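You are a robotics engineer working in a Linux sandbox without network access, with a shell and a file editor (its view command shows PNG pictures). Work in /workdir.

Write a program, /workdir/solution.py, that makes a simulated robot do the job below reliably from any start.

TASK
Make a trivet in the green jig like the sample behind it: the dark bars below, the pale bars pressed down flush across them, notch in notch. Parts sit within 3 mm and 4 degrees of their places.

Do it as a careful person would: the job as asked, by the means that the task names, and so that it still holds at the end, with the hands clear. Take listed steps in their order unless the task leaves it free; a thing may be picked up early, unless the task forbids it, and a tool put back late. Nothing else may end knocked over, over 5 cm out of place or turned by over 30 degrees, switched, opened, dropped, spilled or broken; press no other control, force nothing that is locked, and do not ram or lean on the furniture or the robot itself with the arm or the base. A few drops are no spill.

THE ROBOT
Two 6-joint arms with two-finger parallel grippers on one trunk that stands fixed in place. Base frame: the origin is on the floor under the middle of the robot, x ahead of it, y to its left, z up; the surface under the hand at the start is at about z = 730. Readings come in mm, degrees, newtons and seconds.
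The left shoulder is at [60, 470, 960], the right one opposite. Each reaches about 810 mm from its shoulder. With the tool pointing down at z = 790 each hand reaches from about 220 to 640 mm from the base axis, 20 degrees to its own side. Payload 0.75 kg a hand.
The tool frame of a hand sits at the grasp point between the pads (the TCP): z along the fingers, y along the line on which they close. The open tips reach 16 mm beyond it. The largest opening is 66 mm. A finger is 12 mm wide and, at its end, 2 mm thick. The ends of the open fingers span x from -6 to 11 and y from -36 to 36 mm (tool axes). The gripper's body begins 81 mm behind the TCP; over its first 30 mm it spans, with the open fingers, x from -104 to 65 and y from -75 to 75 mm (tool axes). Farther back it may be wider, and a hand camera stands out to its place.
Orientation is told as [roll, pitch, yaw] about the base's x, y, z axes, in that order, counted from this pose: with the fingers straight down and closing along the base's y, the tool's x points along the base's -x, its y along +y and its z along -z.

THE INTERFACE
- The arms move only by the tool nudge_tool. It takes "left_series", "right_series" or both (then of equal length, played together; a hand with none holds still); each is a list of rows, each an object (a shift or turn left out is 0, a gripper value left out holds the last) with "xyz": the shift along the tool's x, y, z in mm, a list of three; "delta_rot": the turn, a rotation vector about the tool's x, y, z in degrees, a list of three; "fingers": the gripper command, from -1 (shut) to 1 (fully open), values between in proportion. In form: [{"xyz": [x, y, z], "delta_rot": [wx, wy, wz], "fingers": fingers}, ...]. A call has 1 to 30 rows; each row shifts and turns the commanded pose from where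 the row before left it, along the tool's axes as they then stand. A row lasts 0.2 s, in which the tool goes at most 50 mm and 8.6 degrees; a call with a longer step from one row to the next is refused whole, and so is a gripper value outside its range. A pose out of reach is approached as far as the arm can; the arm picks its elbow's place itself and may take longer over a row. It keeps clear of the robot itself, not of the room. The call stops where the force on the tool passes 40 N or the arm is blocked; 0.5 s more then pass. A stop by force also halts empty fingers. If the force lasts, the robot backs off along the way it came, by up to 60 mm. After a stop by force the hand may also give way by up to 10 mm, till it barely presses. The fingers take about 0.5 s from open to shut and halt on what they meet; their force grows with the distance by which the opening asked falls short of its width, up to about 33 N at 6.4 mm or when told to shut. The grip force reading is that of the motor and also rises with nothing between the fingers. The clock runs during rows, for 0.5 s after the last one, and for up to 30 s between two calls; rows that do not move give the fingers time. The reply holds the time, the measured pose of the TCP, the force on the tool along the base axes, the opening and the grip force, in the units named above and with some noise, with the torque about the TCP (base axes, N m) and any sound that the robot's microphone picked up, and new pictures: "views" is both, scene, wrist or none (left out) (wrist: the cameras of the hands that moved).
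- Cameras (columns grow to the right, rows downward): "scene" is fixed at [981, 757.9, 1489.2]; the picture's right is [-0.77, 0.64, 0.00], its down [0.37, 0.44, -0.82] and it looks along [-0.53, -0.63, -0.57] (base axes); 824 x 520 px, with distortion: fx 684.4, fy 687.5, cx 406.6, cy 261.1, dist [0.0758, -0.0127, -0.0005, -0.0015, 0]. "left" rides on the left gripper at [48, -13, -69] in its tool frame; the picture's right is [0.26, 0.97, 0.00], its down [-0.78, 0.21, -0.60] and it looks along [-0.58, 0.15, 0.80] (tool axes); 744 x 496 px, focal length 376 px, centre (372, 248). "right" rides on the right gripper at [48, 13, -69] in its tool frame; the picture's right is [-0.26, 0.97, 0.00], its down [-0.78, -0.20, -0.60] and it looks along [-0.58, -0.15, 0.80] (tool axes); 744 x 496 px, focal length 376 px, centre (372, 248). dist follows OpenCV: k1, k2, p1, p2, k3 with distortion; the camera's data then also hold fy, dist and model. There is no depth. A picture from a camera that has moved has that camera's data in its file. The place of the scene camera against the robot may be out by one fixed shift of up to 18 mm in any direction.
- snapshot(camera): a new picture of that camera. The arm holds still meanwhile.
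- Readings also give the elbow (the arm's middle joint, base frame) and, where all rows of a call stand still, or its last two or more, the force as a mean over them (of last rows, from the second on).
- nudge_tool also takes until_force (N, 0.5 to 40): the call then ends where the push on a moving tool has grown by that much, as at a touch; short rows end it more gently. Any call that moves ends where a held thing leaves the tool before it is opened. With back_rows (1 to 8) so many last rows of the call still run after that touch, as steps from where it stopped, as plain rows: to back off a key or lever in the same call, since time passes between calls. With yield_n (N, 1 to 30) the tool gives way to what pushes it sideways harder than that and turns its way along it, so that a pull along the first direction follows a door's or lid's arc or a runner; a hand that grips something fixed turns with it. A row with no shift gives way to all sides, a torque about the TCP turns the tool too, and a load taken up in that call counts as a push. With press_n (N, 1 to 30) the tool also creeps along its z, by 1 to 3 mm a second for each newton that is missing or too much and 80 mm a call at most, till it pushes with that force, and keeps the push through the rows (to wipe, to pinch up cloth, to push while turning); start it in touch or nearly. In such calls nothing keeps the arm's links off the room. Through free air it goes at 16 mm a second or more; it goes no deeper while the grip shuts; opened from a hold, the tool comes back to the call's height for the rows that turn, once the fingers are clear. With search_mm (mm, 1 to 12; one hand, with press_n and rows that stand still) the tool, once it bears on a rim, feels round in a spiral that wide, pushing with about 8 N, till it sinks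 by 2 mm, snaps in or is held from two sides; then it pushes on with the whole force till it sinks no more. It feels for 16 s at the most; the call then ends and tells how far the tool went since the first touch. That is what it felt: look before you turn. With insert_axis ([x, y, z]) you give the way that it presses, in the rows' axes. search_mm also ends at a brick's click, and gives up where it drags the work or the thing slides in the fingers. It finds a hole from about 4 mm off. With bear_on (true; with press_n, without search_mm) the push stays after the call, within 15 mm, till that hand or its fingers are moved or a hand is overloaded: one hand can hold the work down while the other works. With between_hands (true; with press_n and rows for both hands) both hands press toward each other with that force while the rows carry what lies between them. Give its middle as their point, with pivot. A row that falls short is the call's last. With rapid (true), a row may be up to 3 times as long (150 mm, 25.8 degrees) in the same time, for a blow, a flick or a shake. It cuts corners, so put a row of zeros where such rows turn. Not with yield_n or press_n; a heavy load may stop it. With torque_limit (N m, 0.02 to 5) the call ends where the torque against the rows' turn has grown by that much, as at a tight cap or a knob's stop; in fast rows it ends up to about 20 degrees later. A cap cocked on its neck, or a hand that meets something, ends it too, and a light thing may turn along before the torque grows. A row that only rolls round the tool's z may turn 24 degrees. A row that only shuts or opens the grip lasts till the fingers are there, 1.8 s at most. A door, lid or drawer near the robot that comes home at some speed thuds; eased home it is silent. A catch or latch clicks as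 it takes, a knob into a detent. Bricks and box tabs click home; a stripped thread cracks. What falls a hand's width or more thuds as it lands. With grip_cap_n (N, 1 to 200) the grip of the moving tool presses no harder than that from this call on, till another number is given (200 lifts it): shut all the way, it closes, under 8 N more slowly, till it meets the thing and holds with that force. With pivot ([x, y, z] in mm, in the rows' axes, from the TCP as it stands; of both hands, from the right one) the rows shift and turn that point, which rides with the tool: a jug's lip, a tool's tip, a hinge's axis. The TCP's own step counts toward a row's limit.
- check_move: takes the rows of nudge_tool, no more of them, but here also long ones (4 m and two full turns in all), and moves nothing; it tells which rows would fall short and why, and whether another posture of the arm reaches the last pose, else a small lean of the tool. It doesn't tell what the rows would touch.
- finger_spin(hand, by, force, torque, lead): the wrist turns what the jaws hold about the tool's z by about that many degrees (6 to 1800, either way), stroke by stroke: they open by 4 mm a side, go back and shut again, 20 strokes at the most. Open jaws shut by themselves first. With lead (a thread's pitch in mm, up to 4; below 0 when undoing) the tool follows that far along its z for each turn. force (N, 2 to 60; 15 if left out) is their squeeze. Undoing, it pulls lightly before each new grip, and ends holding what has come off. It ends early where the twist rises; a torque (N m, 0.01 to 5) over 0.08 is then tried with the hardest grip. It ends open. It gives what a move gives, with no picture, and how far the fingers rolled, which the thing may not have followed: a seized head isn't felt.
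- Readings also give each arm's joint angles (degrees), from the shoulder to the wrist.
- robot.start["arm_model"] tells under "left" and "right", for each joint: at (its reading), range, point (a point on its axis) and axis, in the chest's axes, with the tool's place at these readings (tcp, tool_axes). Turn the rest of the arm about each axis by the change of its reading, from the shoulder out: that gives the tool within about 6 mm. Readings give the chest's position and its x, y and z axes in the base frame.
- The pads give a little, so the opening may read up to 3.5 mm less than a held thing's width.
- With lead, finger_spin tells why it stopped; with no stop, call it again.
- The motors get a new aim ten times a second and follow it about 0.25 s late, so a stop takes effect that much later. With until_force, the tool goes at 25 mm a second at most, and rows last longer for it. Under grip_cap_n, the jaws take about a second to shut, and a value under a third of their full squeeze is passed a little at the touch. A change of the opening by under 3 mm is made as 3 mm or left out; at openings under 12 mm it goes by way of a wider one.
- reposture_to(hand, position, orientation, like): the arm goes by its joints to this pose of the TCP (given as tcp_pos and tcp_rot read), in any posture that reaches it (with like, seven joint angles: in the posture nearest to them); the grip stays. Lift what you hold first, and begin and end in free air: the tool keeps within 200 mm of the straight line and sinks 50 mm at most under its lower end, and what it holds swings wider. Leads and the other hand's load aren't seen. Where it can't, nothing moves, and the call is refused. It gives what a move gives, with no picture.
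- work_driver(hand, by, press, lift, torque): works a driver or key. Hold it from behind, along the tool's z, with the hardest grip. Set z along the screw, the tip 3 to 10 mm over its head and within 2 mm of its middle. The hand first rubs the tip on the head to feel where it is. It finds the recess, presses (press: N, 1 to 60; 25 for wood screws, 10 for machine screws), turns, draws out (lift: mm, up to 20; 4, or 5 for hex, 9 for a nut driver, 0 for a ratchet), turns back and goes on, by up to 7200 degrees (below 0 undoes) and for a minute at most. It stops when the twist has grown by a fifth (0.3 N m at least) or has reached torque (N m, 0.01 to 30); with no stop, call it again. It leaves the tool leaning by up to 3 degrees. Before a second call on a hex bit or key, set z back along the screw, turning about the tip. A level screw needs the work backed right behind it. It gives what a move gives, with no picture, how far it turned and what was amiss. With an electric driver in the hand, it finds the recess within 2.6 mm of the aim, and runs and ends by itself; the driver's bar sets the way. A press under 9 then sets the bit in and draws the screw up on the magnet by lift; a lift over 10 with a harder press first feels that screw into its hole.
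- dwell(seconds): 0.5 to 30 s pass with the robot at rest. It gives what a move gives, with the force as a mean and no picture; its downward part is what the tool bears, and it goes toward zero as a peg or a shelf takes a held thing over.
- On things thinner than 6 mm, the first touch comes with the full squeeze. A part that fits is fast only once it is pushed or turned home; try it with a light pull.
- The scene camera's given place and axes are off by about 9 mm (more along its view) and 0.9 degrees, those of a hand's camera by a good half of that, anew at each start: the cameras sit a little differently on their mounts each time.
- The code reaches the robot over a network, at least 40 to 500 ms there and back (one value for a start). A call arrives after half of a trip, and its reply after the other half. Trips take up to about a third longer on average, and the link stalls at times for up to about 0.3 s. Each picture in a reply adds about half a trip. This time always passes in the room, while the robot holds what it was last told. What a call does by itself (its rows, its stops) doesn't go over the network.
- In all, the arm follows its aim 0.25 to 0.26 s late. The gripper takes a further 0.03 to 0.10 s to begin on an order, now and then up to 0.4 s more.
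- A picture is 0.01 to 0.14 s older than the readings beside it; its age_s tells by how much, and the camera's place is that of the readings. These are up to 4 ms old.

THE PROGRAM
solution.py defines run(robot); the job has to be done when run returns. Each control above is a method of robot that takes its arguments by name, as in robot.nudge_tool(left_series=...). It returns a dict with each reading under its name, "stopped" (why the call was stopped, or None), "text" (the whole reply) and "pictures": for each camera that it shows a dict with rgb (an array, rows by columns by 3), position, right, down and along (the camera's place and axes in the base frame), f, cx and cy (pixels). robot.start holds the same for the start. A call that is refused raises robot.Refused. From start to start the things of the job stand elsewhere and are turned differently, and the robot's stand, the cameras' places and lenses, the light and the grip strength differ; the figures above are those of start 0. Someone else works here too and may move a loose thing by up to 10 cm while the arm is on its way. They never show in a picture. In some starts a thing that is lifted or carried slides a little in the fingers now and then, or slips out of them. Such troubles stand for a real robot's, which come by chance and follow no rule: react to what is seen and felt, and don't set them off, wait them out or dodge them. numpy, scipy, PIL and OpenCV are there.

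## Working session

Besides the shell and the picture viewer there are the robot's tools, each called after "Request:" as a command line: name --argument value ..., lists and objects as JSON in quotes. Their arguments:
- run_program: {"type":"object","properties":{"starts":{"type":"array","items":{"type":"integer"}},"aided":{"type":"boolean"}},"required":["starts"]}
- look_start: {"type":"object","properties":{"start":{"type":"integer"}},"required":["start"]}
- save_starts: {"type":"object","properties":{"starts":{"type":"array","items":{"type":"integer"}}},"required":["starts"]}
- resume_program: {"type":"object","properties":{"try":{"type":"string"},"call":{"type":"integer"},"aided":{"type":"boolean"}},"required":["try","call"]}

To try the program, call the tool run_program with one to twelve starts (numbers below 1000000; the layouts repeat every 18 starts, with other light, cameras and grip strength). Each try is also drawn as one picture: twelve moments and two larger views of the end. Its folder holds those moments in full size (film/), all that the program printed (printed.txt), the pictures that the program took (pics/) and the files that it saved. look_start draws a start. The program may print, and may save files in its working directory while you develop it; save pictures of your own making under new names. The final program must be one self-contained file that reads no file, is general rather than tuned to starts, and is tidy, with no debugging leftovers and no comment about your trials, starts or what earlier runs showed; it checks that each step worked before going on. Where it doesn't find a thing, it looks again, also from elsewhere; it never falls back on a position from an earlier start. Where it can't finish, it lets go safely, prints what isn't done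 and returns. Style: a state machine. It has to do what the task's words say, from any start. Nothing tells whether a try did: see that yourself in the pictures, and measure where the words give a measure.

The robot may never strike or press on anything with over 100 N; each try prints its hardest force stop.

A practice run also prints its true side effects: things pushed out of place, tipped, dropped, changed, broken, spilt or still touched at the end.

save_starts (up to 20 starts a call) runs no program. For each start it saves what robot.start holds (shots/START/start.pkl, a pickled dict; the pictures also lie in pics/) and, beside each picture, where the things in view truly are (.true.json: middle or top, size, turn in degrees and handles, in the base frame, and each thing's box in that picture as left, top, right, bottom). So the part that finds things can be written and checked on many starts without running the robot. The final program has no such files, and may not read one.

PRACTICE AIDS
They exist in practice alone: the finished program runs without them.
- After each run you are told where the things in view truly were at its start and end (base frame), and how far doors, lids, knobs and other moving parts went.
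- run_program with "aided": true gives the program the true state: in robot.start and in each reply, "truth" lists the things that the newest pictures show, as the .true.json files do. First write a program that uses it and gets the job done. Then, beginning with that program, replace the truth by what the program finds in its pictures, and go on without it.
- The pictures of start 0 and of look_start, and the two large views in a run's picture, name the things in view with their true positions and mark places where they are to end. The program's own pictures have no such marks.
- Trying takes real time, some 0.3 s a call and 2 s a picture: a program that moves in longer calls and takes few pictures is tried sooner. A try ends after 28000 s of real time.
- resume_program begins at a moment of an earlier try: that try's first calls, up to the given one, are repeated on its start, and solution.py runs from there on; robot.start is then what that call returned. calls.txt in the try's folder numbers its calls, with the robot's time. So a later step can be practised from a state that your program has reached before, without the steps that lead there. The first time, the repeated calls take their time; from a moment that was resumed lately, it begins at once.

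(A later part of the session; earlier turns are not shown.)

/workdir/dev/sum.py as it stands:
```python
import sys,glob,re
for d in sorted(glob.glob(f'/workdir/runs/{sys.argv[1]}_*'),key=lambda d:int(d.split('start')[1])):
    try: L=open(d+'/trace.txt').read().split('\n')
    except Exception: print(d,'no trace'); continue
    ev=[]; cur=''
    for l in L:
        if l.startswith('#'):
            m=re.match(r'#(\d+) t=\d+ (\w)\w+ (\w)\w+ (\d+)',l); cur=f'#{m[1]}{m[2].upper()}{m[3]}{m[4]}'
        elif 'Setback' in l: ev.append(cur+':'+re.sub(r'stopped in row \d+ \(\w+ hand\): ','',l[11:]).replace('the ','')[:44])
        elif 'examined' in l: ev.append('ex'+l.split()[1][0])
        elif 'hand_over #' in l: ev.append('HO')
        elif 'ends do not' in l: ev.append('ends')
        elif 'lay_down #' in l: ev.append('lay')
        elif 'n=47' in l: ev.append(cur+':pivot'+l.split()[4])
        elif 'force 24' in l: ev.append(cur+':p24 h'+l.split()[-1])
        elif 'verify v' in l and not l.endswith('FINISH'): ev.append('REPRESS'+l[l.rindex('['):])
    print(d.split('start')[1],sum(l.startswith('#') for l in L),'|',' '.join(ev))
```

Request:
run_program --starts '[38,39,40,42,43,46,47,48,49,50,51,52]'

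```text
start 38: the program ran to its end; ended at 833 s after 371 calls; force stops 0; side effects: none; picture: runs/010_start38/film.png
truly, at the start (base frame, mm): long trivet bar middle [607.0, 272.0, 739.0], turned 1.0 degrees; medium trivet bar middle [558.0, 226.0, 739.0], turned 1.0 degrees; medium trivet bar middle [536.0, 354.0, 739.0], turned -32.0 degrees; short trivet bar middle [377.0, 257.0, 739.0], turned -93.0 degrees; short trivet bar middle [422.0, 279.0, 739.0], turned -93.0 degrees; long trivet bar middle [561.0, -154.0, 739.0], turned -4.0 degrees; medium trivet bar middle [557.0, -101.0, 739.0], turned -8.0 degrees; medium trivet bar middle [605.0, -212.0, 739.0], turned -3.0 degrees; short trivet bar middle [335.0, -126.0, 739.0], turned -95.0 degrees; short trivet bar middle [397.0, -156.0, 739.0], turned -69.0 degrees; tea light middle [610.0, 547.0, 738.0], turned -90.0 degrees
truly, at the end (base frame, mm): long trivet bar middle [520.0, 60.0, 751.0], turned 0.0 degrees; medium trivet bar middle [520.0, 22.0, 751.0], turned 0.0 degrees; medium trivet bar middle [520.0, 98.0, 751.0], turned 0.0 degrees; short trivet bar middle [520.0, 136.0, 751.0], turned 0.0 degrees; short trivet bar middle [519.0, -16.0, 751.0], turned 180.0 degrees; long trivet bar middle [520.0, 60.0, 751.0], turned 90.0 degrees; medium trivet bar middle [482.0, 60.0, 751.0], turned 90.0 degrees; medium trivet bar middle [558.0, 60.0, 751.0], turned -90.0 degrees; short trivet bar middle [444.0, 60.0, 751.0], turned 90.0 degrees; short trivet bar middle [596.0, 60.0, 751.0], turned -90.0 degrees; tea light middle [610.0, 547.0, 738.0], turned -90.0 degrees; burner cup middle [610.0, 625.0, 739.0], turned -90.0 degrees; fondue fork middle [624.0, 710.0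, 818.0], turned -90.0 degrees
Not done: the dark 218 mm bar is not in its place.
setbacks 2 calls 372 clock 832.8 real 1037 cpu 77

start 39: the program ran to its end; ended at 552 s after 313 calls; force stops 0; side effects: none; picture: runs/010_start39/film.png
truly, at the start (base frame, mm): long trivet bar middle [534.0, 150.0, 739.0], turned 1.0 degrees; medium trivet bar middle [495.0, 107.0, 739.0], turned 2.0 degrees; medium trivet bar middle [610.0, 231.0, 739.0], turned -27.0 degrees; short trivet bar middle [293.0, 98.0, 739.0], turned -74.0 degrees; short trivet bar middle [361.0, 218.0, 739.0], turned -87.0 degrees; long trivet bar middle [501.0, -240.0, 739.0], turned -1.0 degrees; medium trivet bar middle [561.0, -189.0, 739.0], turned 3.0 degrees; medium trivet bar middle [526.0, -283.0, 739.0], turned -2.0 degrees; short trivet bar middle [315.0, -228.0, 739.0], turned -91.0 degrees; short trivet bar middle [369.0, -254.0, 739.0], turned -89.0 degrees; tea light middle [560.0, 447.0, 738.0], turned -90.0 degrees; sample sign middle [740.0, 155.0, 750.0], turned -90.0 degrees; burner cup middle [560.0, 525.0, 739.0], turned -90.0 degrees
truly, at the end (base frame, mm): long trivet bar middle [470.0, -40.0, 751.0], turned 0.0 degrees; medium trivet bar middle [470.0, -78.0, 751.0], turned -180.0 degrees; medium trivet bar middle [470.0, -2.0, 751.0], turned 0.0 degrees; short trivet bar middle [470.0, 35.0, 751.0], turned 0.0 degrees; short trivet bar middle [470.0, -117.0, 751.0], turned -180.0 degrees; long trivet bar middle [470.0, -40.0, 751.0], turned 90.0 degrees; medium trivet bar middle [508.0, -41.0, 751.0], turned 90.0 degrees; medium trivet bar middle [432.0, -40.0, 751.0], turned 90.0 degrees; short trivet bar middle [394.0,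 -40.0, 751.0], turned -90.0 degrees; short trivet bar middle [545.0, -41.0, 751.0], turned 90.0 degrees; tea light middle [560.0, 447.0, 738.0], turned -90.0 degrees; burner cup middle [560.0, 525.0, 739.0], turned -90.0 degrees
setbacks 0 calls 314 clock 552.3 real 776 cpu 47

start 40: the program ran to its end; ended at 633 s after 321 calls; force stops 0; side effects: none; picture: runs/010_start40/film.png
truly, at the start (base frame, mm): long trivet bar middle [482.0, 72.0, 739.0], turned -1.0 degrees; medium trivet bar middle [550.0, 22.0, 739.0], turned 0.0 degrees; medium trivet bar middle [549.0, 135.0, 739.0], turned -9.0 degrees; short trivet bar middle [252.0, 28.0, 739.0], turned -81.0 degrees; short trivet bar middle [319.0, 83.0, 739.0], turned -94.0 degrees; long trivet bar middle [459.0, -341.0, 739.0], turned -2.0 degrees; medium trivet bar middle [541.0, -282.0, 739.0], turned 4.0 degrees; medium trivet bar middle [434.0, -401.0, 739.0], turned 6.0 degrees; short trivet bar middle [258.0, -295.0, 739.0], turned -78.0 degrees; short trivet bar middle [307.0, -397.0, 739.0], turned -93.0 degrees; sample trivet middle [690.0, -140.0, 739.0], turned -90.0 degrees
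truly, at the end (base frame, mm): long trivet bar middle [420.0, -140.0, 751.0], turned 180.0 degrees; medium trivet bar middle [420.0, -178.0, 751.0], turned 180.0 degrees; medium trivet bar middle [420.0, -102.0, 751.0], turned 0.0 degrees; short trivet bar middle [420.0, -64.0, 751.0], turned 180.0 degrees; short trivet bar middle [420.0, -216.0, 751.0], turned 0.0 degrees; long trivet bar middle [420.0, -140.0, 751.0], turned 90.0 degrees; medium trivet bar middle [458.0, -140.0, 751.0], turned 90.0 degrees; medium trivet bar middle [382.0, -140.0, 751.0], turned 90.0 degrees; short trivet bar middle [496.0, -140.0, 751.0], turned -90.0 degrees; short trivet bar middle [344.0, -140.0, 751.0], turned -90.0 degrees; burner cup middle [510.0, 425.0, 739.0], turned -90.0 degrees; tea light middle [510.0, 347.0, 738.0], turned -90.0 degrees; fork holder middle [590.0, 510.0, 773.0], turned 0.0 degrees; fondue pot middle [670.0, 385.0, 765.0], turned 0.0 degrees
setbacks 0 calls 322 clock 633.1 real 825 cpu 69

start 42: the program ran to its end; ended at 700 s after 329 calls; force stops 0; side effects: none; picture: runs/010_start42/film.png
truly, at the start (base frame, mm): long trivet bar middle [558.0, 157.0, 739.0], turned 4.0 degrees; medium trivet bar middle [505.0, 112.0, 739.0], turned -4.0 degrees; medium trivet bar middle [577.0, 215.0, 739.0], turned 13.0 degrees; short trivet bar middle [324.0, 110.0, 739.0], turned -94.0 degrees; short trivet bar middle [420.0, 222.0, 739.0], turned -91.0 degrees; long trivet bar middle [497.0, -244.0, 739.0], turned 2.0 degrees; medium trivet bar middle [558.0, -205.0, 739.0], turned 2.0 degrees; medium trivet bar middle [539.0, -323.0, 739.0], turned 16.0 degrees; short trivet bar middle [275.0, -188.0, 739.0],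 turned -88.0 degrees; short trivet bar middle [309.0, -179.0, 739.0], turned -92.0 degrees
truly, at the end (base frame, mm): long trivet bar middle [469.0, -41.0, 751.0], turned 0.0 degrees; medium trivet bar middle [469.0, -3.0, 751.0], turned 0.0 degrees; medium trivet bar middle [469.0, -79.0, 751.0], turned 180.0 degrees; short trivet bar middle [470.0, 35.0, 751.0], turned 0.0 degrees; short trivet bar middle [469.0, -117.0, 751.0], turned 180.0 degrees; long trivet bar middle [470.0, -41.0, 751.0], turned 90.0 degrees; medium trivet bar middle [507.0, -41.0, 751.0], turned 90.0 degrees; medium trivet bar middle [432.0, -41.0, 751.0], turned 90.0 degrees; short trivet bar middle [545.0, -41.0, 751.0], turned 90.0 degrees; short trivet bar middle [393.0, -41.0, 751.0], turned -90.0 degrees; tea light middle [560.0, 447.0, 738.0], turned -90.0 degrees; fondue fork middle [574.0, 610.0, 818.0], turned -90.0 degrees; burner cup middle [560.0, 525.0, 739.0], turned -90.0 degrees; fondue fork middle [618.0, 610.0, 818.0], turned -90.0 degrees; fondue fork middle [662.0, 610.0, 818.0], turned -90.0 degrees; fork holder middle [640.0, 610.0, 773.0], turned 0.0 degrees
setbacks 1 calls 330 clock 700.2 real 934 cpu 83

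start 43: the program ran to its end; ended at 655 s after 372 calls; force stops 0; side effects: none; picture: runs/010_start43/film.png
truly, at the start (base frame, mm): long trivet bar middle [517.0, 165.0, 739.0], turned 1.0 degrees; medium trivet bar middle [538.0, 125.0, 739.0], turned -1.0 degrees; medium trivet bar middle [489.0, 226.0, 739.0], turned -13.0 degrees; short trivet bar middle [299.0, 211.0, 739.0], turned -74.0 degrees; short trivet bar middle [368.0, 169.0, 739.0], turned -94.0 degrees; long trivet bar middle [522.0, -243.0, 739.0], turned -3.0 degrees; medium trivet bar middle [511.0, -189.0, 739.0], turned -4.0 degrees; medium trivet bar middle [506.0, -320.0, 739.0], turned -10.0 degrees; short trivet bar middle [301.0, -260.0, 739.0], turned -86.0 degrees; short trivet bar middle [360.0, -232.0, 739.0], turned -72.0 degrees
truly, at the end (base frame, mm): long trivet bar middle [469.0, -41.0, 751.0], turned 0.0 degrees; medium trivet bar middle [469.0, -3.0, 751.0], turned 0.0 degrees; medium trivet bar middle [469.0, -79.0, 751.0], turned 180.0 degrees; short trivet bar middle [470.0, 35.0, 751.0], turned 0.0 degrees; short trivet bar middle [469.0, -117.0, 751.0], turned 180.0 degrees; long trivet bar middle [470.0, -40.0, 751.0], turned 90.0 degrees; medium trivet bar middle [507.0, -41.0, 751.0], turned 90.0 degrees; medium trivet bar middle [432.0, -40.0, 751.0], turned 90.0 degrees; short trivet bar middle [394.0, -41.0, 751.0], turned -90.0 degrees; short trivet bar middle [545.0, -41.0, 751.0], turned 90.0 degrees; fondue fork middle [574.0, 610.0, 818.0], turned -90.0 degrees; tea light middle [560.0, 447.0, 738.0], turned -90.0 degrees; burner cup middle [560.0, 525.0, 739.0], turned -90.0 degrees; fondue fork middle [618.0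, 610.0, 818.0], turned -90.0 degrees; fondue fork middle [662.0, 610.0, 818.0], turned -90.0 degrees; fork holder middle [640.0, 610.0, 773.0], turned 0.0 degrees
setbacks 0 calls 373 clock 655.3 real 867 cpu 62

start 46: the program ran to its end; ended at 706 s after 365 calls; force stops 0; side effects: none; picture: runs/010_start46/film.png
truly, at the start (base frame, mm): long trivet bar middle [505.0, 225.0, 739.0], turned 0.0 degrees; medium trivet bar middle [493.0, 182.0, 739.0], turned -1.0 degrees; medium trivet bar middle [469.0, 262.0, 739.0], turned 1.0 degrees; short trivet bar middle [226.0, 242.0, 739.0], turned -93.0 degrees; short trivet bar middle [293.0, 225.0, 739.0], turned -69.0 degrees; long trivet bar middle [496.0, -181.0, 739.0], turned 0.0 degrees; medium trivet bar middle [467.0, -134.0, 739.0], turned 6.0 degrees; medium trivet bar middle [471.0, -284.0, 739.0], turned -6.0 degrees; short trivet bar middle [242.0, -156.0, 739.0], turned -82.0 degrees; short trivet bar middle [319.0, -183.0, 739.0], turned -118.0 degrees; sample trivet middle [690.0, 10.0, 739.0], turned -90.0 degrees
truly, at the end (base frame, mm): long trivet bar middle [420.0, 9.0, 751.0], turned 0.0 degrees; medium trivet bar middle [420.0, -29.0, 751.0], turned 180.0 degrees; medium trivet bar middle [420.0, 47.0, 751.0], turned 0.0 degrees; short trivet bar middle [420.0, -67.0, 751.0], turned 0.0 degrees; short trivet bar middle [420.0, 85.0, 751.0], turned 0.0 degrees; long trivet bar middle [420.0, 10.0, 751.0], turned 90.0 degrees; medium trivet bar middle [458.0, 10.0, 751.0], turned 90.0 degrees; medium trivet bar middle [382.0, 10.0, 751.0], turned 90.0 degrees; short trivet bar middle [496.0, 9.0, 751.0], turned -90.0 degrees; short trivet bar middle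 [344.0, 10.0, 751.0], turned -90.0 degrees; tea light middle [510.0, 497.0, 738.0], turned -90.0 degrees
setbacks 4 calls 366 clock 705.9 real 960 cpu 77

start 47: the program ran to its end; ended at 745 s after 327 calls; force stops 0; side effects: none; picture: runs/010_start47/film.png
truly, at the start (base frame, mm): long trivet bar middle [617.0, 163.0, 739.0], turned -7.0 degrees; medium trivet bar middle [579.0, 94.0, 739.0], turned 0.0 degrees; medium trivet bar middle [556.0, 255.0, 739.0], turned 15.0 degrees; short trivet bar middle [357.0, 189.0, 739.0], turned 71.0 degrees; short trivet bar middle [422.0, 168.0, 739.0], turned -88.0 degrees; long trivet bar middle [608.0, -255.0, 739.0], turned -3.0 degrees; medium trivet bar middle [576.0, -199.0, 739.0], turned 0.0 degrees; medium trivet bar middle [526.0, -340.0, 739.0], turned 0.0 degrees; short trivet bar middle [356.0, -245.0, 739.0], turned -93.0 degrees; short trivet bar middle [399.0, -295.0, 739.0], turned -93.0 degrees
truly, at the end (base frame, mm): long trivet bar middle [520.0, -40.0, 751.0], turned 0.0 degrees; medium trivet bar middle [520.0, -78.0, 751.0], turned 0.0 degrees; medium trivet bar middle [520.0, -2.0, 751.0], turned 0.0 degrees; short trivet bar middle [520.0, -116.0, 751.0], turned 0.0 degrees; short trivet bar middle [520.0, 36.0, 751.0], turned 0.0 degrees; long trivet bar middle [520.0, -40.0, 751.0], turned 90.0 degrees; medium trivet bar middle [558.0, -40.0, 751.0], turned 90.0 degrees; medium trivet bar middle [482.0, -40.0, 751.0], turned -90.0 degrees; short trivet bar middle [444.0, -40.0, 751.0], turned -90.0 degrees; short trivet bar middle [595.0, -41.0, 751.0], turned 90.0 degrees; tea light middle [610.0, 447.0, 738.0], turned -90.0 degrees; fondue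 fork middle [624.0, 610.0, 818.0], turned -90.0 degrees; burner cup middle [610.0, 525.0, 739.0], turned -90.0 degrees; fondue fork middle [668.0, 610.0, 818.0], turned -90.0 degrees
setbacks 0 calls 328 clock 744.8 real 945 cpu 74

start 48: the program ran to its end; ended at 806 s after 401 calls; force stops 0; side effects: none; picture: runs/010_start48/film.png
truly, at the start (base frame, mm): long trivet bar middle [612.0, 154.0, 739.0], turned 0.0 degrees; medium trivet bar middle [588.0, 114.0, 739.0], turned 5.0 degrees; medium trivet bar middle [582.0, 190.0, 739.0], turned -4.0 degrees; short trivet bar middle [345.0, 197.0, 739.0], turned -105.0 degrees; short trivet bar middle [448.0, 220.0, 739.0], turned -99.0 degrees; long trivet bar middle [624.0, -250.0, 739.0], turned 6.0 degrees; medium trivet bar middle [582.0, -187.0, 739.0], turned 4.0 degrees; medium trivet bar middle [601.0, -326.0, 739.0], turned -8.0 degrees; short trivet bar middle [351.0, -178.0, 739.0], turned -99.0 degrees; short trivet bar middle [436.0, -286.0, 739.0], turned -71.0 degrees; tea light middle [610.0, 447.0, 738.0], turned -90.0 degrees
truly, at the end (base frame, mm): long trivet bar middle [519.0, -41.0, 751.0], turned 180.0 degrees; medium trivet bar middle [520.0, -3.0, 751.0], turned 0.0 degrees; medium trivet bar middle [519.0, -79.0, 751.0], turned 0.0 degrees; short trivet bar middle [519.0, -117.0, 751.0], turned 180.0 degrees; short trivet bar middle [520.0, 36.0, 751.0], turned 0.0 degrees; long trivet bar middle [520.0, -41.0, 751.0], turned 90.0 degrees; medium trivet bar middle [558.0, -40.0, 751.0], turned 90.0 degrees; medium trivet bar middle [482.0, -40.0, 751.0], turned -90.0 degrees; short trivet bar middle [444.0, -40.0, 751.0], turned -90.0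 degrees; short trivet bar middle [595.0, -41.0, 751.0], turned 90.0 degrees; tea light middle [610.0, 447.0, 738.0], turned -90.0 degrees
setbacks 4 calls 402 clock 805.8 real 1055 cpu 60

start 49: the program ran to its end; ended at 549 s after 283 calls; force stops 0; side effects: none; picture: runs/010_start49/film.png
truly, at the start (base frame, mm): long trivet bar middle [527.0, 218.0, 739.0], turned 3.0 degrees; medium trivet bar middle [504.0, 177.0, 739.0], turned -3.0 degrees; medium trivet bar middle [433.0, 291.0, 739.0], turned 10.0 degrees; short trivet bar middle [256.0, 223.0, 739.0], turned -95.0 degrees; short trivet bar middle [304.0, 227.0, 739.0], turned -85.0 degrees; long trivet bar middle [494.0, -205.0, 739.0], turned 2.0 degrees; medium trivet bar middle [471.0, -125.0, 739.0], turned 0.0 degrees; medium trivet bar middle [505.0, -261.0, 739.0], turned -10.0 degrees; short trivet bar middle [260.0, -247.0, 739.0], turned -72.0 degrees; short trivet bar middle [358.0, -247.0, 739.0], turned -95.0 degrees; sample trivet middle [690.0, 10.0, 739.0], turned -90.0 degrees; tea light middle [510.0, 497.0, 738.0], turned -90.0 degrees
truly, at the end (base frame, mm): long trivet bar middle [420.0, 10.0, 751.0], turned 0.0 degrees; medium trivet bar middle [420.0, 48.0, 751.0], turned 0.0 degrees; medium trivet bar middle [420.0, -28.0, 751.0], turned 0.0 degrees; short trivet bar middle [420.0, -66.0, 751.0], turned 0.0 degrees; short trivet bar middle [420.0, 86.0, 751.0], turned 0.0 degrees; long trivet bar middle [420.0, 10.0, 751.0], turned 90.0 degrees; medium trivet bar middle [458.0, 9.0, 751.0], turned 90.0 degrees; medium trivet bar middle [382.0, 10.0, 751.0], turned 90.0 degrees; short trivet bar middle [495.0, 9.0, 751.0], turned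 -90.0 degrees; short trivet bar middle [343.0, 9.0, 751.0], turned -90.0 degrees; tea light middle [510.0, 497.0, 738.0], turned -90.0 degrees; fondue pot middle [669.0, 535.0, 765.0], turned 0.0 degrees
setbacks 0 calls 284 clock 549.2 real 749 cpu 50

start 50: the program ran to its end; ended at 4176 s after 803 calls; force stops 0; side effects: none; picture: runs/010_start50/film.png
truly, at the start (base frame, mm): long trivet bar middle [512.0, 173.0, 739.0], turned 4.0 degrees; medium trivet bar middle [540.0, 117.0, 739.0], turned 0.0 degrees; medium trivet bar middle [489.0, 211.0, 739.0], turned 0.0 degrees; short trivet bar middle [308.0, 198.0, 739.0], turned -105.0 degrees; short trivet bar middle [366.0, 188.0, 739.0], turned -89.0 degrees; long trivet bar middle [544.0, -241.0, 739.0], turned 1.0 degrees; medium trivet bar middle [528.0, -201.0, 739.0], turned -3.0 degrees; medium trivet bar middle [509.0, -329.0, 739.0], turned 6.0 degrees; short trivet bar middle [319.0, -208.0, 739.0], turned -85.0 degrees; short trivet bar middle [368.0, -266.0, 739.0], turned -104.0 degrees
truly, at the end (base frame, mm): long trivet bar middle [414.0, 120.0, 739.0], turned 180.0 degrees; medium trivet bar middle [470.0, -2.0, 751.0], turned 0.0 degrees; medium trivet bar middle [470.0, -78.0, 751.0], turned 180.0 degrees; short trivet bar middle [470.0, 36.0, 751.0], turned -180.0 degrees; short trivet bar middle [296.0, 126.0, 739.0], turned -104.0 degrees; long trivet bar middle [544.0, -241.0, 739.0], turned 1.0 degrees; medium trivet bar middle [528.0, -201.0, 739.0], turned -3.0 degrees; medium trivet bar middle [509.0, -329.0, 739.0], turned 6.0 degrees; short trivet bar middle [319.0, -208.0, 739.0], turned -85.0 degrees; short trivet bar middle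 [368.0, -266.0, 739.0], turned -104.0 degrees; fondue fork middle [574.0, 610.0, 818.0], turned -90.0 degrees; tea light middle [560.0, 447.0, 738.0], turned -90.0 degrees; burner cup middle [560.0, 525.0, 739.0], turned -90.0 degrees; fondue fork middle [618.0, 610.0, 818.0], turned -90.0 degrees; fondue fork middle [662.0, 610.0, 818.0], turned -90.0 degrees; fork holder middle [640.0, 610.0, 773.0], turned 0.0 degrees
Not done: the dark 218 mm bar is not in its place.
Not done: the dark 124 mm bar is not in its place.
Not done: the pale 124 mm bar is not in its place.
Not done: the pale 190 mm bar is not in its place.
Not done: the pale 218 mm bar is not in its place.
Not done: the pale 190 mm bar is not in its place.
Not done: the pale 124 mm bar is not in its place.
setbacks 1 calls 804 clock 4176.2 real 5302 cpu 1266

start 51: the program ran to its end; ended at 590 s after 350 calls; force stops 0; side effects: none; picture: runs/010_start51/film.png
truly, at the start (base frame, mm): long trivet bar middle [506.0, 161.0, 739.0], turned 2.0 degrees; medium trivet bar middle [483.0, 105.0, 739.0], turned 0.0 degrees; medium trivet bar middle [554.0, 251.0, 739.0], turned 23.0 degrees; short trivet bar middle [320.0, 164.0, 739.0], turned -81.0 degrees; short trivet bar middle [360.0, 170.0, 739.0], turned -90.0 degrees; long trivet bar middle [535.0, -256.0, 739.0], turned 0.0 degrees; medium trivet bar middle [486.0, -201.0, 739.0], turned 14.0 degrees; medium trivet bar middle [547.0, -332.0, 739.0], turned -7.0 degrees; short trivet bar middle [310.0, -153.0, 739.0], turned -75.0 degrees; short trivet bar middle [358.0, -292.0, 739.0], turned -96.0 degrees
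truly, at the end (base frame, mm): long trivet bar middle [470.0, -40.0, 751.0], turned 0.0 degrees; medium trivet bar middle [470.0, -2.0, 751.0], turned 0.0 degrees; medium trivet bar middle [470.0, -78.0, 751.0], turned 180.0 degrees; short trivet bar middle [470.0, 36.0, 751.0], turned 0.0 degrees; short trivet bar middle [470.0, -116.0, 751.0], turned -180.0 degrees; long trivet bar middle [470.0, -41.0, 751.0], turned 90.0 degrees; medium trivet bar middle [432.0, -40.0, 751.0], turned 90.0 degrees; medium trivet bar middle [508.0, -40.0, 751.0], turned 90.0 degrees; short trivet bar middle [545.0, -41.0, 751.0], turned 90.0 degrees; short trivet bar middle [394.0, -40.0, 751.0], turned -90.0 degrees; tea light middle [560.0, 447.0, 738.0], turned -90.0 degrees; burner cup middle [560.0, 525.0, 739.0], turned -90.0 degrees; fork holder middle [640.0, 610.0, 773.0], turned 0.0 degrees
setbacks 4 calls 351 clock 590.3 real 871 cpu 53

start 52: the program ran to its end; ended at 1099 s after 486 calls; force stops 0; side effects: none; picture: runs/010_start52/film.png
truly, at the start (base frame, mm): long trivet bar middle [545.0, 163.0, 739.0], turned -3.0 degrees; medium trivet bar middle [568.0, 113.0, 739.0], turned 1.0 degrees; medium trivet bar middle [589.0, 237.0, 739.0], turned -24.0 degrees; short trivet bar middle [340.0, 194.0, 739.0], turned -99.0 degrees; short trivet bar middle [390.0, 161.0, 739.0], turned -96.0 degrees; long trivet bar middle [563.0, -240.0, 739.0], turned -2.0 degrees; medium trivet bar middle [556.0, -181.0, 739.0], turned -1.0 degrees; medium trivet bar middle [555.0, -319.0, 739.0], turned -13.0 degrees; short trivet bar middle [375.0, -232.0, 739.0], turned -95.0 degrees; short trivet bar middle [425.0, -280.0, 739.0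], turned -96.0 degrees; tea light middle [610.0, 447.0, 738.0], turned -90.0 degrees; burner cup middle [610.0, 525.0, 739.0], turned -90.0 degrees
truly, at the end (base frame, mm): long trivet bar middle [520.0, -40.0, 751.0], turned 180.0 degrees; medium trivet bar middle [520.0, -2.0, 751.0], turned 0.0 degrees; medium trivet bar middle [519.0, -78.0, 751.0], turned 180.0 degrees; short trivet bar middle [520.0, 36.0, 751.0], turned 0.0 degrees; short trivet bar middle [519.0, -116.0, 751.0], turned 180.0 degrees; long trivet bar middle [520.0, -40.0, 751.0], turned 90.0 degrees; medium trivet bar middle [558.0, -40.0, 751.0], turned 90.0 degrees; medium trivet bar middle [482.0, -40.0, 751.0], turned 90.0 degrees; short trivet bar middle [444.0, -40.0, 751.0], turned -90.0 degrees; short trivet bar middle [595.0, -41.0, 751.0], turned 90.0 degrees; tea light middle [610.0, 447.0, 738.0], turned -90.0 degrees; fondue fork middle [624.0, 610.0, 818.0], turned -90.0 degrees; burner cup middle [610.0, 525.0, 739.0], turned -90.0 degrees; fondue fork middle [668.0, 610.0, 818.0], turned -90.0 degrees
setbacks 4 calls 487 clock 1099.1 real 1381 cpu 127
```

```bash
cd /workdir; ls; ls runs | tail -30; wc -l src/*.py; dev/py dev/sum.py 010 | head -150
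```

```text
__pycache__
dev
pics
runs
shots
solution.py
src
start0
002_start0
003_start3
004_start8
005_start8
006_start8
007_start8
008_start0
008_start17
008_start8
009_start19
009_start23
009_start27
010_start38
010_start39
010_start40
010_start42
010_start43
010_start46
010_start47
010_start48
010_start49
010_start50
010_start51
010_start52
  101 src/a_head.py
  100 src/b_shapes.py
  164 src/c_pictures.py
   84 src/d_belief.py
  272 src/e_arm.py
  131 src/f_world.py
  195 src/g_search.py
  282 src/h_plans.py
  500 src/i_job.py
 1829 total
38 13 | #30Ld124:pivot0.00 #49Ld218:pivot0.00 ends ends ends exF ends exT #124Rp124:INSERT: bar rests on rim #124Rp124:INSERT: bar rests on rim lay lay
39 12 | lay lay
40 12 | exF exT #61Rd190:pivot0.00 #82Rd218:pivot0.00 lay exT
42 12 | exT lay lay #152Rp190:INSERT: bar did not go down #193Rp218:pivot0.00 #193Rp218:pivot0.00 #259Rp190:pivot0.00
43 13 | exT #38Ld190:pivot0.00 #38Ld190:p24 h5.7 #38Ld190:p24 h0.3 exT lay
46 14 | #75Ld190:GRASP: held thing left tool; commanded pose  exT #87Ld190:pivot0.00 HO lay #185Rp190:GRASP: held thing left tool; commanded pose  exT #196Rp190:pivot0.00 #196Rp190:INSERT: bar did not go down #243Rp218:GRASP: held thing left tool; commanded pose  exT
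47 12 | exT #63Rd124:pivot0.00 #63Rd124:pivot0.00 lay #120Rd190:pivot0.00 #175Rp190:pivot0.00
48 13 | lay lay #186Rp190:INSERT: bar did not go down #186Rp190:INSERT: bar did not go down #186Rp190:INSERT: bar did not go down #186Rp190:INSERT: bar did not go down lay exT
49 10 | #55Ld124:pivot0.00
50 14 | exF exF exF exF exF exF ends exF ends ends exF exF #74Ld124:pivot0.00 #74Ld124:pivot0.00 lay exF exT exF exF exF exF exF ends ends exF ends ends exF exF #152Ld124:pivot0.00 #152Ld124:pivot0.00 lay #169Ld124:pivot0.00 #169Ld124:pivot0.00 lay #185Ld124:pivot0.00 #185Ld124:pivot0.00 lay #201Ld124:pivot0.00 #201Ld124:pivot0.00 lay #217Ld124:pivot0.00 #217Ld124:pivot0.00 lay #233Ld124:pivot0.00 #233Ld124:pivot0.83 #233Ld124:INSERT: bar has moved in fingers #233Ld124:pivot0.00 lay exT exF exF exF exF exF exF exF ends exF ends ends ends exF exF ends ends ends exF #319Ld124:pivot0.00 #339Ld190:pivot0.00 #358Ld218:pivot0.75 #358Ld218:pivot0.00 lay ends ends exF ends ends exF ends ends ends exF ends ends exF ends ends ends ends exF exF exF ends ends ends exF exF ends ends exF ends ends exF ends ends exF ends exF exF ends exF ends exF ends ends exF ends exF ends ends ends ends exF #464Ld190:pivot0.00 #464Ld190:pivot0.00 lay ends ends exF ends ends ends exF ends ends ends exF ends ends ends exF ends ends ends exF ends ends ends exF ends ends ends exF exT exT exF ends exF exF ends ends exF ends ends ends exF ends ends ends exF ends ends ends exF ends ends exF ends ends ends exF exF exF ends ends exF ends ends ends exF ends exF exF exF exF ends exF ends ends exF ends ends exF ends ends exF ends ends ends exF ends ends ends exF ends ends ends exF ends ends ends exF ends ends exF exF exF ends ends exF ends exF exF exF exF exF exF ends ends exF ends ends exF ends ends exF ends ends ends exF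 ends ends ends exF ends ends ends exF ends ends ends exF ends ends exF exF exF exF ends ends exF ends exF exF ends exF exF exF ends ends exF ends ends exF
51 11 | lay #166Rp218:INSERT: bar did not go down #209Rp124:INSERT: bar did not go down #209Rp124:INSERT: bar did not go down #209Rp124:INSERT: bar did not go down
52 18 | #39Ld124:pivot0.84 lay ends exT #81Ld190:INSERT: bar has moved in fingers lay exT lay ends exT #289Rp218:p24 h-0.4 #289Rp218:p24 h-0.6 #376Rp124:INSERT: bar did not go down lay exT #408Rp124:GRASP: held thing left tool; commanded pose  exT #420Rp124:INSERT: bar has moved in fingers lay exT
```

```bash
cd /workdir; cat src/a_head.py src/b_shapes.py src/c_pictures.py src/d_belief.py
```

```text
"""Builds the cross-lap trivet in the green jig.

Lengths are in mm and angles in radians. Poses are 4 x 4 matrices in the base frame.
"""
import contextlib
import enum
import itertools
from collections import namedtuple

import cv2
import numpy as np
from scipy.spatial import ConvexHull
from scipy.spatial.transform import Rotation

DEG = np.pi / 180
SIDES = ("left", "right")
TABLE, GREEN, WHITE, DARK, PALE, BLACK = range(6)
HIDDEN = -1

TABLE_Z = 730.0
PLATE_HALF = np.array([127.7, 111.8])
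PLATE_HEIGHT = 12.0
HOLDER_HEIGHT = 8.2
PITCH = 38.0
BAR_WIDTH, BAR_HEIGHT = 14.0, 18.0
NOTCH_WIDTH, NOTCH_CHAMFER = 15.0, 1.5
LANE_LENGTHS = (124.0, 190.0, 218.0, 190.0, 124.0)
FINGERTIP = np.array([3.7, 0.0, 16.0])
FULL_OPENING = 66.0
HAND_CORNERS = np.array([(x, y, -81) for x in (-30, 15, 58) for y in (-76, -38, 0, 38, 76)]
                        + [(x, y, -48) for x in (-24, 31) for y in (-42, 42)]
                        + [(-104, y, -97) for y in (-24, 24)] + [(48, 0, -64), FINGERTIP], float)
CHEST_FRONT, CHEST_TOP = 174.0, 850.0


# ---------------------------------------------------------------- poses

def turn(vector):
    return cv2.Rodrigues(np.asarray(vector, float))[0]


def turn_vector(rotation):
    return Rotation.from_matrix(rotation).as_rotvec()


def pose(rotation=np.eye(3), place=(0, 0, 0)):
    result = np.eye(4)
    result[:3, :3], result[:3, 3] = rotation, place
    return result


def flat_pose(x, y, z, yaw=0.0):
    return pose(turn([0, 0, yaw]), (x, y, z))


def rolled(angle):
    return pose(turn([angle, 0, 0]))


def inverse(frame):
    return pose(frame[:3, :3].T, -frame[:3, :3].T @ frame[:3, 3])


def carry(frame, points):
    return np.asarray(points) @ frame[:3, :3].T + frame[:3, 3]


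def nudged(frame, twist):
    """The frame shifted by twist[:3] and turned about its own origin by twist[3:]."""
    return pose(turn(twist[3:]) @ frame[:3, :3], frame[:3, 3] + twist[:3])


def raised(frame, height):
    return pose(frame[:3, :3], frame[:3, 3] + [0, 0, height])


def backed(tool, distance):
    return tool @ pose(place=(0, 0, -distance))


def yaw_of(frame):
    return np.arctan2(frame[1, 0], frame[0, 0])


def twist_between(start, end):
    return np.r_[end[:3, 3] - start[:3, 3], turn_vector(end[:3, :3] @ start[:3, :3].T)]


def lever(arm):
    """Matrix that moves the reference point of a twist by `arm`."""
    x, y, z = arm
    result = np.eye(6)
    result[:3, 3:] = [[0, z, -y], [-z, 0, x], [y, -x, 0]]
    return result


def spread(shift, angle):
    """Six standard deviations from those of the shift (mm) and of the turn (degrees)."""
    return np.r_[np.ones(3) * shift, np.ones(3) * angle * DEG]


# ---------------------------------------------------------------- shapes

class Solid:
    """A union of convex pieces of one material, with points sampled along their edges."""

    def __init__(self, material, pieces):
        self.material = material
        self.pieces = []
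        samples = []
        for corners in map(np.array, pieces):
            planes = np.unique(ConvexHull(corners).equations.round(5) + 0.0, axis=0)
            self.pieces.append((corners, planes))
            touching = np.abs(corners @ planes[:, :3].T + planes[:, 3]) < 0.01
            for i, j in itertools.combinations(range(len(corners)), 2):
                faces = planes[touching[i] & touching[j], :3]
                if len(faces) < 2 or material == HIDDEN:
                    continue
                edge = corners[j] - corners[i]
                length = np.linalg.norm(edge)
                count = max(1, int(length))
                rank = np.arange(count)
                points = corners[i] + np.outer((rank + 0.5) / count, edge)
                shared = np.tile(np.r_[edge / length, faces[0], faces[-1]], (count, 1))
                samples.append(np.c_[points, shared, rank - count // 2])
        samples = np.vstack(samples) if samples else np.zeros((0, 13))
        self.points, self.tangents, self.face_a, self.face_b, rank = np.hsplit(samples, [3, 6, 9, 12])
        self.rank = rank[:, 0]


def block(xs, ys, zs):
    return list(itertools.product(xs, ys, zs))


def plate_solid():
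    rim = ((0, -PLATE_HEIGHT), (0, -0.8), (0.8, 0))
    return Solid(GREEN, [[(sx * (PLATE_HALF[0] - inset), sy * (PLATE_HALF[1] - inset), z)
                          for sx in (-1, 1) for sy in (-1, 1) for inset, z in rim]])


def holders_solid():
    def wall(thickness):
        return (0, 0), (thickness, 0), (thickness, HOLDER_HEIGHT), (2, HOLDER_HEIGHT), (0, HOLDER_HEIGHT - 3)

    pieces = []
    for (lane, length), sx in itertools.product(enumerate(LANE_LENGTHS), (-1, 1)):
        y, end = (lane - 2) * PITCH, length / 2 + 0.4
        pieces.append([(sx * (end + u), y + v, z) for u, z in wall(5.2) for v in (-11.5, 11.5)])
        pieces += [[(sx * x, y + sy * (7.3 + u), z) for u, z in wall(4.2) for x in (end - 8, end)]
                   for sy in (-1, 1)]
    return Solid(WHITE, pieces)


def notch_places(length):
    count = 3 if length < 150 else 5
    return (np.arange(count) - count // 2) * PITCH


def bar_solid(material, length):
    """A bar along x, about its middle, as it lies in the trivet: dark with notches up, pale with notches down."""
    faces, top, cut = (-BAR_WIDTH / 2, BAR_WIDTH / 2), BAR_HEIGHT / 2, NOTCH_CHAMFER
    notches = notch_places(length)
    pieces = [block((-length / 2, length / 2), faces, (-top, 0))]
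    for a, b in zip(np.r_[-length / 2, notches + NOTCH_WIDTH / 2], np.r_[notches - NOTCH_WIDTH / 2, length / 2]):
        profile = [(a, 0), (b, 0)]
        profile += [(a, top)] if a == -length / 2 else [(a, top - cut), (a + cut, top)]
        profile += [(b, top)] if b == length / 2 else [(b, top - cut), (b - cut, top)]
        pieces.append([(x, y, z) for x, z in profile for y in faces])
    return Solid(material, [np.array(piece) * [1, 1, 1 if material == DARK else -1] for piece in pieces])


def quarter_turn(frame):
    """The roll about a bar's length that brings its uppermost face to +z."""
    return rolled(np.round(np.arctan2(-frame[2, 1], frame[2, 2]) / (np.pi / 2)) * np.pi / 2)


def face_frame(frame):
    return frame @ quarter_turn(frame)


def is_upright(frame):
    return quarter_turn(frame)[2, 2] > 0.5


def section(frame):
    """The width and the height of a bar that lies like this."""
    return (BAR_WIDTH, BAR_HEIGHT) if abs(quarter_turn(frame)[2, 2]) > 0.5 else (BAR_HEIGHT, BAR_WIDTH)


FINGER = np.array(block((-1.2, 8.7), (0, 1.8), [16]) + block((-21.8, 20.3), (5.7, 27.4), [-42]))
KNUCKLE = np.array([(x, y, z) for x, z in ((16, -33), (29, -42), (33, -60), (-26, -60), (-19, -36))
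                    for y in (3, 32)])
FINGER_SOLIDS = {sign: (Solid(BLACK, [FINGER * [1, sign, 1]]), Solid(HIDDEN, [KNUCKLE * [1, sign, 1]]))
                 for sign in (-1, 1)}
SAMPLE_SOLID = Solid(HIDDEN, [[(130 * np.cos(a), 130 * np.sin(a), z)
                               for a in np.arange(12) * np.pi / 6 for z in (0, BAR_HEIGHT)]])
PALM_SOLID = Solid(HIDDEN, [block((-55, 65), (-80, 80), (-150, -78)), block((-110, -40), (-35, 35), (-160, -78)),
                            block((-45, 45), (-45, 45), (-240, -78))])
LINK_SOLID = Solid(HIDDEN, [block((-45, 45), (-45, 45), (-45, 350))])


# ---------------------------------------------------------------- pictures

class View:
    """One picture. Image points are kept as x / z and y / z in the camera's frame."""

    def __init__(self, camera, picture):
        self.camera = camera
        self.rgb = picture["rgb"].astype(np.float32)
        self.size = np.array(self.rgb.shape[1::-1])
        self.focal = picture["f"]
        self.scale = np.array([picture["f"], picture.get("fy", picture["f"])])
        self.centre = np.array([picture["cx"], picture["cy"]]) - 0.5
        self.distortion = picture.get("dist")
        self.pinned = None

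    def pixels(self, spots):
        if self.distortion is not None:
            k1, k2, p1, p2, k3 = self.distortion
            x, y = spots[..., 0], spots[..., 1]
            r2 = np.minimum(x * x + y * y, 2.0)
            gain = 1 + r2 * (k1 + r2 * (k2 + r2 * k3))
            spots = np.stack([x * gain + 2 * p1 * x * y + p2 * (r2 + 2 * x * x),
                              y * gain + p1 * (r2 + 2 * y * y) + 2 * p2 * x * y], -1)
        return spots * self.scale + self.centre

    def shows(self, spots, margin=5):
        pixels = self.pixels(spots)
        return ((pixels > margin) & (pixels < self.size - 1 - margin)).all(-1)

    def colours(self, spots):
        pixels = self.pixels(spots).astype(np.float32)
        return cv2.remap(self.rgb, pixels[..., 0], pixels[..., 1], cv2.INTER_LINEAR,
                         borderMode=cv2.BORDER_REPLICATE)


def told_pose(picture):
    axes = np.array([picture["right"], picture["down"], picture["along"]]).T
    return pose(Rotation.from_matrix(axes).as_matrix(), picture["position"])


def above(value, level, softness):
    return 0.5 + 0.5 * np.tanh((value - level) / (2 * softness))


def likeness(colours):
    """How much each colour looks like each of the materials, from 0 to 1."""
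    r, g, b = np.moveaxis(colours + 8, -1, 0)
    red, yellow, light = np.log(r / g), np.log(g / b), g - 8
    green = np.maximum(above(g - r, 13, 2), above(-red, 0.24, 0.025))
    brown = above(red, 0.15, 0.035) * above(red - yellow, -0.1, 0.04) * above(-light, -120, 15)
    pale = above((r + g) / 2 - b, 23, 2.5) * above(yellow - red, 0.04, 0.03) * (1 - green)
    grey = (1 - green) * (1 - brown) * (1 - pale)
    dark = np.maximum(brown, 0.7 * above(-light, -25, 5) * (1 - green))
    black = above(-light, -70, 8) * (1 - brown) * above(red, -0.25, 0.04)
    return np.stack([grey * above(light, 45, 8), green, grey * above(light, 90, 15), dark, pale, black], -1)


def cast_rays(spots, things):
    """Material, depth and index of the nearest of `things` (solid, pose in the camera) at each spot."""
    rays = np.c_[spots, np.ones(len(spots))]
    depth, index = np.full(len(spots), 1e9), np.full(len(spots), -1)
    for number, (solid, frame) in enumerate(things):
        for corners, planes in solid.pieces:
            corners = carry(frame, corners)
            if corners[:, 2].max() < 1:
                continue
            near = np.arange(len(spots))
            if corners[:, 2].min() > 1:
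                outline = corners[:, :2] / corners[:, 2:]
                (x0, y0), (x1, y1) = outline.min(0), outline.max(0)
                near = near[(rays[:, 0] > x0) & (rays[:, 0] < x1) & (rays[:, 1] > y0) & (rays[:, 1] < y1)]
                if not len(near):
                    continue
            normals = planes[:, :3] @ frame[:3, :3].T
            slope = normals @ rays[near].T + 1e-12
            crossing = (normals @ frame[:3, 3] - planes[:, 3])[:, None] / slope
            enter = np.where(slope < 0, crossing, -1e9).max(0)
            leave = np.where(slope > 0, crossing, 1e9).min(0)
            hit = (enter < leave) & (enter > 0) & (enter < depth[near])
            depth[near[hit]], index[near[hit]] = enter[hit], number
    materials = np.array([solid.material for solid, _ in things] + [TABLE])
    return materials[index], depth, index


class Outline:
    """The points where the chosen things should show an edge against another material."""

    ALIKE = ((TABLE, WHITE), (DARK, BLACK), (WHITE, PALE))

    def __init__(self, view, things, chosen, spacing=5.0):
        found = np.vstack([self.rim(view, things[number], number, spacing) for number in chosen])
        points, normals, owner = found[:, :3], found[:, 3:5], found[:, 5].astype(int)
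        inner = np.array([solid.material for solid, _ in things])[owner]
        steps = np.array([-2.5, -0.2, 0.2, 2.5])[:, None, None] / view.focal
        probes = points[:, :2] / points[:, 2:] + steps * normals
        material, depth, index = (a.reshape(4, -1) for a in cast_rays(probes.reshape(-1, 2), things))
        outer = material[2]
        keep = ((index[1] == owner) & (material[0] == inner) & (outer != inner) & (material[3] == outer)
                & (outer != HIDDEN) & (depth[2] > 0.99 * points[:, 2] - 0.5))
        for a, b in self.ALIKE:
            keep &= ~((inner == a) & (outer == b) | (inner == b) & (outer == a))
        self.view = view
        self.points, self.normals, self.owner = points[keep], normals[keep], owner[keep]
        self.inner, self.outer = inner[keep], outer[keep]
        self.tolerance = np.hypot(1.1, 0.35 * view.focal / self.points[:, 2])

    @staticmethod
    def rim(view, thing, number, spacing):
        solid, frame = thing
        eye = inverse(frame)[:3, 3] - solid.points
        facing_a, facing_b = (eye * solid.face_a).sum(1), (eye * solid.face_b).sum(1)
        points = carry(frame, solid.points)
        on_rim = (facing_a * facing_b < 0) & (points[:, 2] > 15)
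        points = points[on_rim]
        spots = points[:, :2] / points[:, 2:]

        def in_picture(directions):
            directions = directions[on_rim] @ frame[:3, :3].T
            return (directions[:, :2] - spots * directions[:, 2:]) / points[:, 2:]

        along = in_picture(solid.tangents)
        stretch = np.linalg.norm(along, axis=1) + 1e-9
        normals = along[:, ::-1] * [-1, 1] / stretch[:, None]
        normals *= np.sign((normals * in_picture(solid.face_a + solid.face_b)).sum(1))[:, None]
        stride = np.clip(np.round(spacing / (stretch * view.focal)), 1, 30)
        keep = view.shows(spots) & (solid.rank[on_rim] % stride == 0)
        return np.c_[points, normals, np.full(len(points), number)][keep]

    def sensitivity(self, camera):
        """Pixels that each point moves along its normal per twist about the camera, in base axes."""
        depth = self.points[:, 2:]
        slope = np.c_[self.normals, -(self.normals * self.points[:, :2]).sum(1, keepdims=True) / depth]
        slope = slope / depth * self.view.focal @ camera[:3, :3].T
        return np.c_[slope, np.cross(self.points @ camera[:3, :3].T, slope)]

    def seek(self, reach):
        """Offset in pixels and quality of the best matching edge within `reach` of each point."""
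        count = len(self.points)
        if not count:
            return np.zeros(0), np.zeros(0)
        reach = (np.ones(count) * reach)[:, None]
        widest = int(np.ceil(reach.max()))
        steps = np.arange(-widest - 4.0, widest + 5.0)
        normals = self.normals[:, None] / self.view.focal
        line = (self.points[:, :2] / self.points[:, 2:])[:, None] + steps[:, None] * normals
        sideways = normals[..., ::-1] * [1, -1]
        colours = sum(self.view.colours(line + k * sideways) for k in (-1, 0, 1)) / 3
        rows, like = np.arange(count), likeness(colours)
        inside, outside = like[rows, :, self.inner], like[rows, :, self.outer]
        finger, wood = self.inner == BLACK, np.isin(self.inner, (DARK, PALE))
        glare, shadow = 0.4 * like[..., TABLE], 0.7 * (1 - inside) * above(-colours[..., 1], -55, 8)
        inside[wood], outside[wood] = np.maximum(inside, glare)[wood], np.maximum(outside, shadow)[wood]
        outside[finger] = above(colours[finger, :, 1], 70, 8)
        fitting = (inside[:, 1:-7] + inside[:, 2:-6]) * (outside[:, 6:-2] + outside[:, 7:-1]) / 4
        contrast = np.linalg.norm(colours[:, 4:-2] - colours[:, 2:-4], axis=2)
        before, here, after = contrast[:, :-2], contrast[:, 1:-1], contrast[:, 2:]
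        steps = steps[4:-4]
        quality = fitting * (here >= before) * (here >= after) * here / (here + 25) * (np.abs(steps) <= reach)
        best = (quality * np.exp(-0.5 * (steps / (reach + 1)) ** 2)).argmax(1)
        before, here, after, quality = (a[rows, best] for a in (before, here, after, quality))
        fraction = np.clip(0.5 * (before - after) / np.minimum(before - 2 * here + after, -1e-6), -0.5, 0.5)
        return steps[best] + fraction, np.where(quality > 0.15, quality, 0.0)


# ---------------------------------------------------------------- what is believed

class Belief:
    """One Gaussian over the errors of all uncertain quantities."""

    def __init__(self):
        self.quantities = []
        self.covariance = np.zeros((0, 0))

    def add(self, quantity, deviations):
        first = len(self.covariance)
        quantity.slot = slice(first, first + len(deviations))
        self.quantities.append(quantity)
        self.covariance = np.pad(self.covariance, (0, len(deviations)))
        self.loosen(quantity, deviations)
        return quantity

    def loosen(self, quantity, deviations, keep=1.0):
        """Keeps that share of the quantity's present error and adds doubt: per part, or as rows of directions."""
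        rows = np.diag(deviations) if np.ndim(deviations) == 1 else deviations
        self.covariance[quantity.slot] *= keep
        self.covariance[:, quantity.slot] *= keep
        self.covariance[quantity.slot, quantity.slot] += rows.T @ rows

    def correct(self, change):
        for quantity in self.quantities:
            quantity.correct(change[quantity.slot])

    def saved(self):
        return self.covariance.copy(), [quantity.value.copy() for quantity in self.quantities]

    def restore(self, saved):
        self.covariance = saved[0].copy()
        for quantity, value in zip(self.quantities, saved[1]):
            quantity.value = value.copy()


class Numbers:
    def __init__(self, count):
        self.value = np.zeros(count)

    def correct(self, change):
        self.value = self.value + change


class Body:
    """An uncertain pose, in the base frame or in the tool frame of the arm that carries it."""

    def __init__(self, value, solids=(), arm=None):
        self.value, self.solids, self.arm = value, solids, arm
        self.known = False

    def correct(self, change):
        self.value = nudged(self.value, change)

    @property
    def pose(self):
        return self.arm.tool @ self.value if self.arm else self.value

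    def motion(self, point, size):
        """Its twist about `point` per error of the believed quantities."""
        result = self.arm.motion(point, size) if self.arm else np.zeros((6, size))
        axes = self.arm.tool[:3, :3] if self.arm else np.eye(3)
        result[:, self.slot] += lever(point - self.pose[:3, 3]) @ np.kron(np.eye(2), axes)
        return result


class Bar(Body):
    def __init__(self, material, length):
        super().__init__(np.eye(4), (bar_solid(material, length),))
        self.material, self.length = material, length
        self.ends = np.array([[-length / 2, 0, 0], [length / 2, 0, 0]])
        self.lane = None
        self.failed_grips = []
        self.last_place = None
        self.searches = 0
        self.name = "%s %d mm bar" % ("dark" if material == DARK else "pale", length)

    def lose(self):
        """Marks the bar as one to be looked for, first where it last was."""
        self.last_place = np.r_[self.pose[:2, 3], TABLE_Z]
        self.arm, self.lane, self.known, self.searches = None, None, False, 0
```

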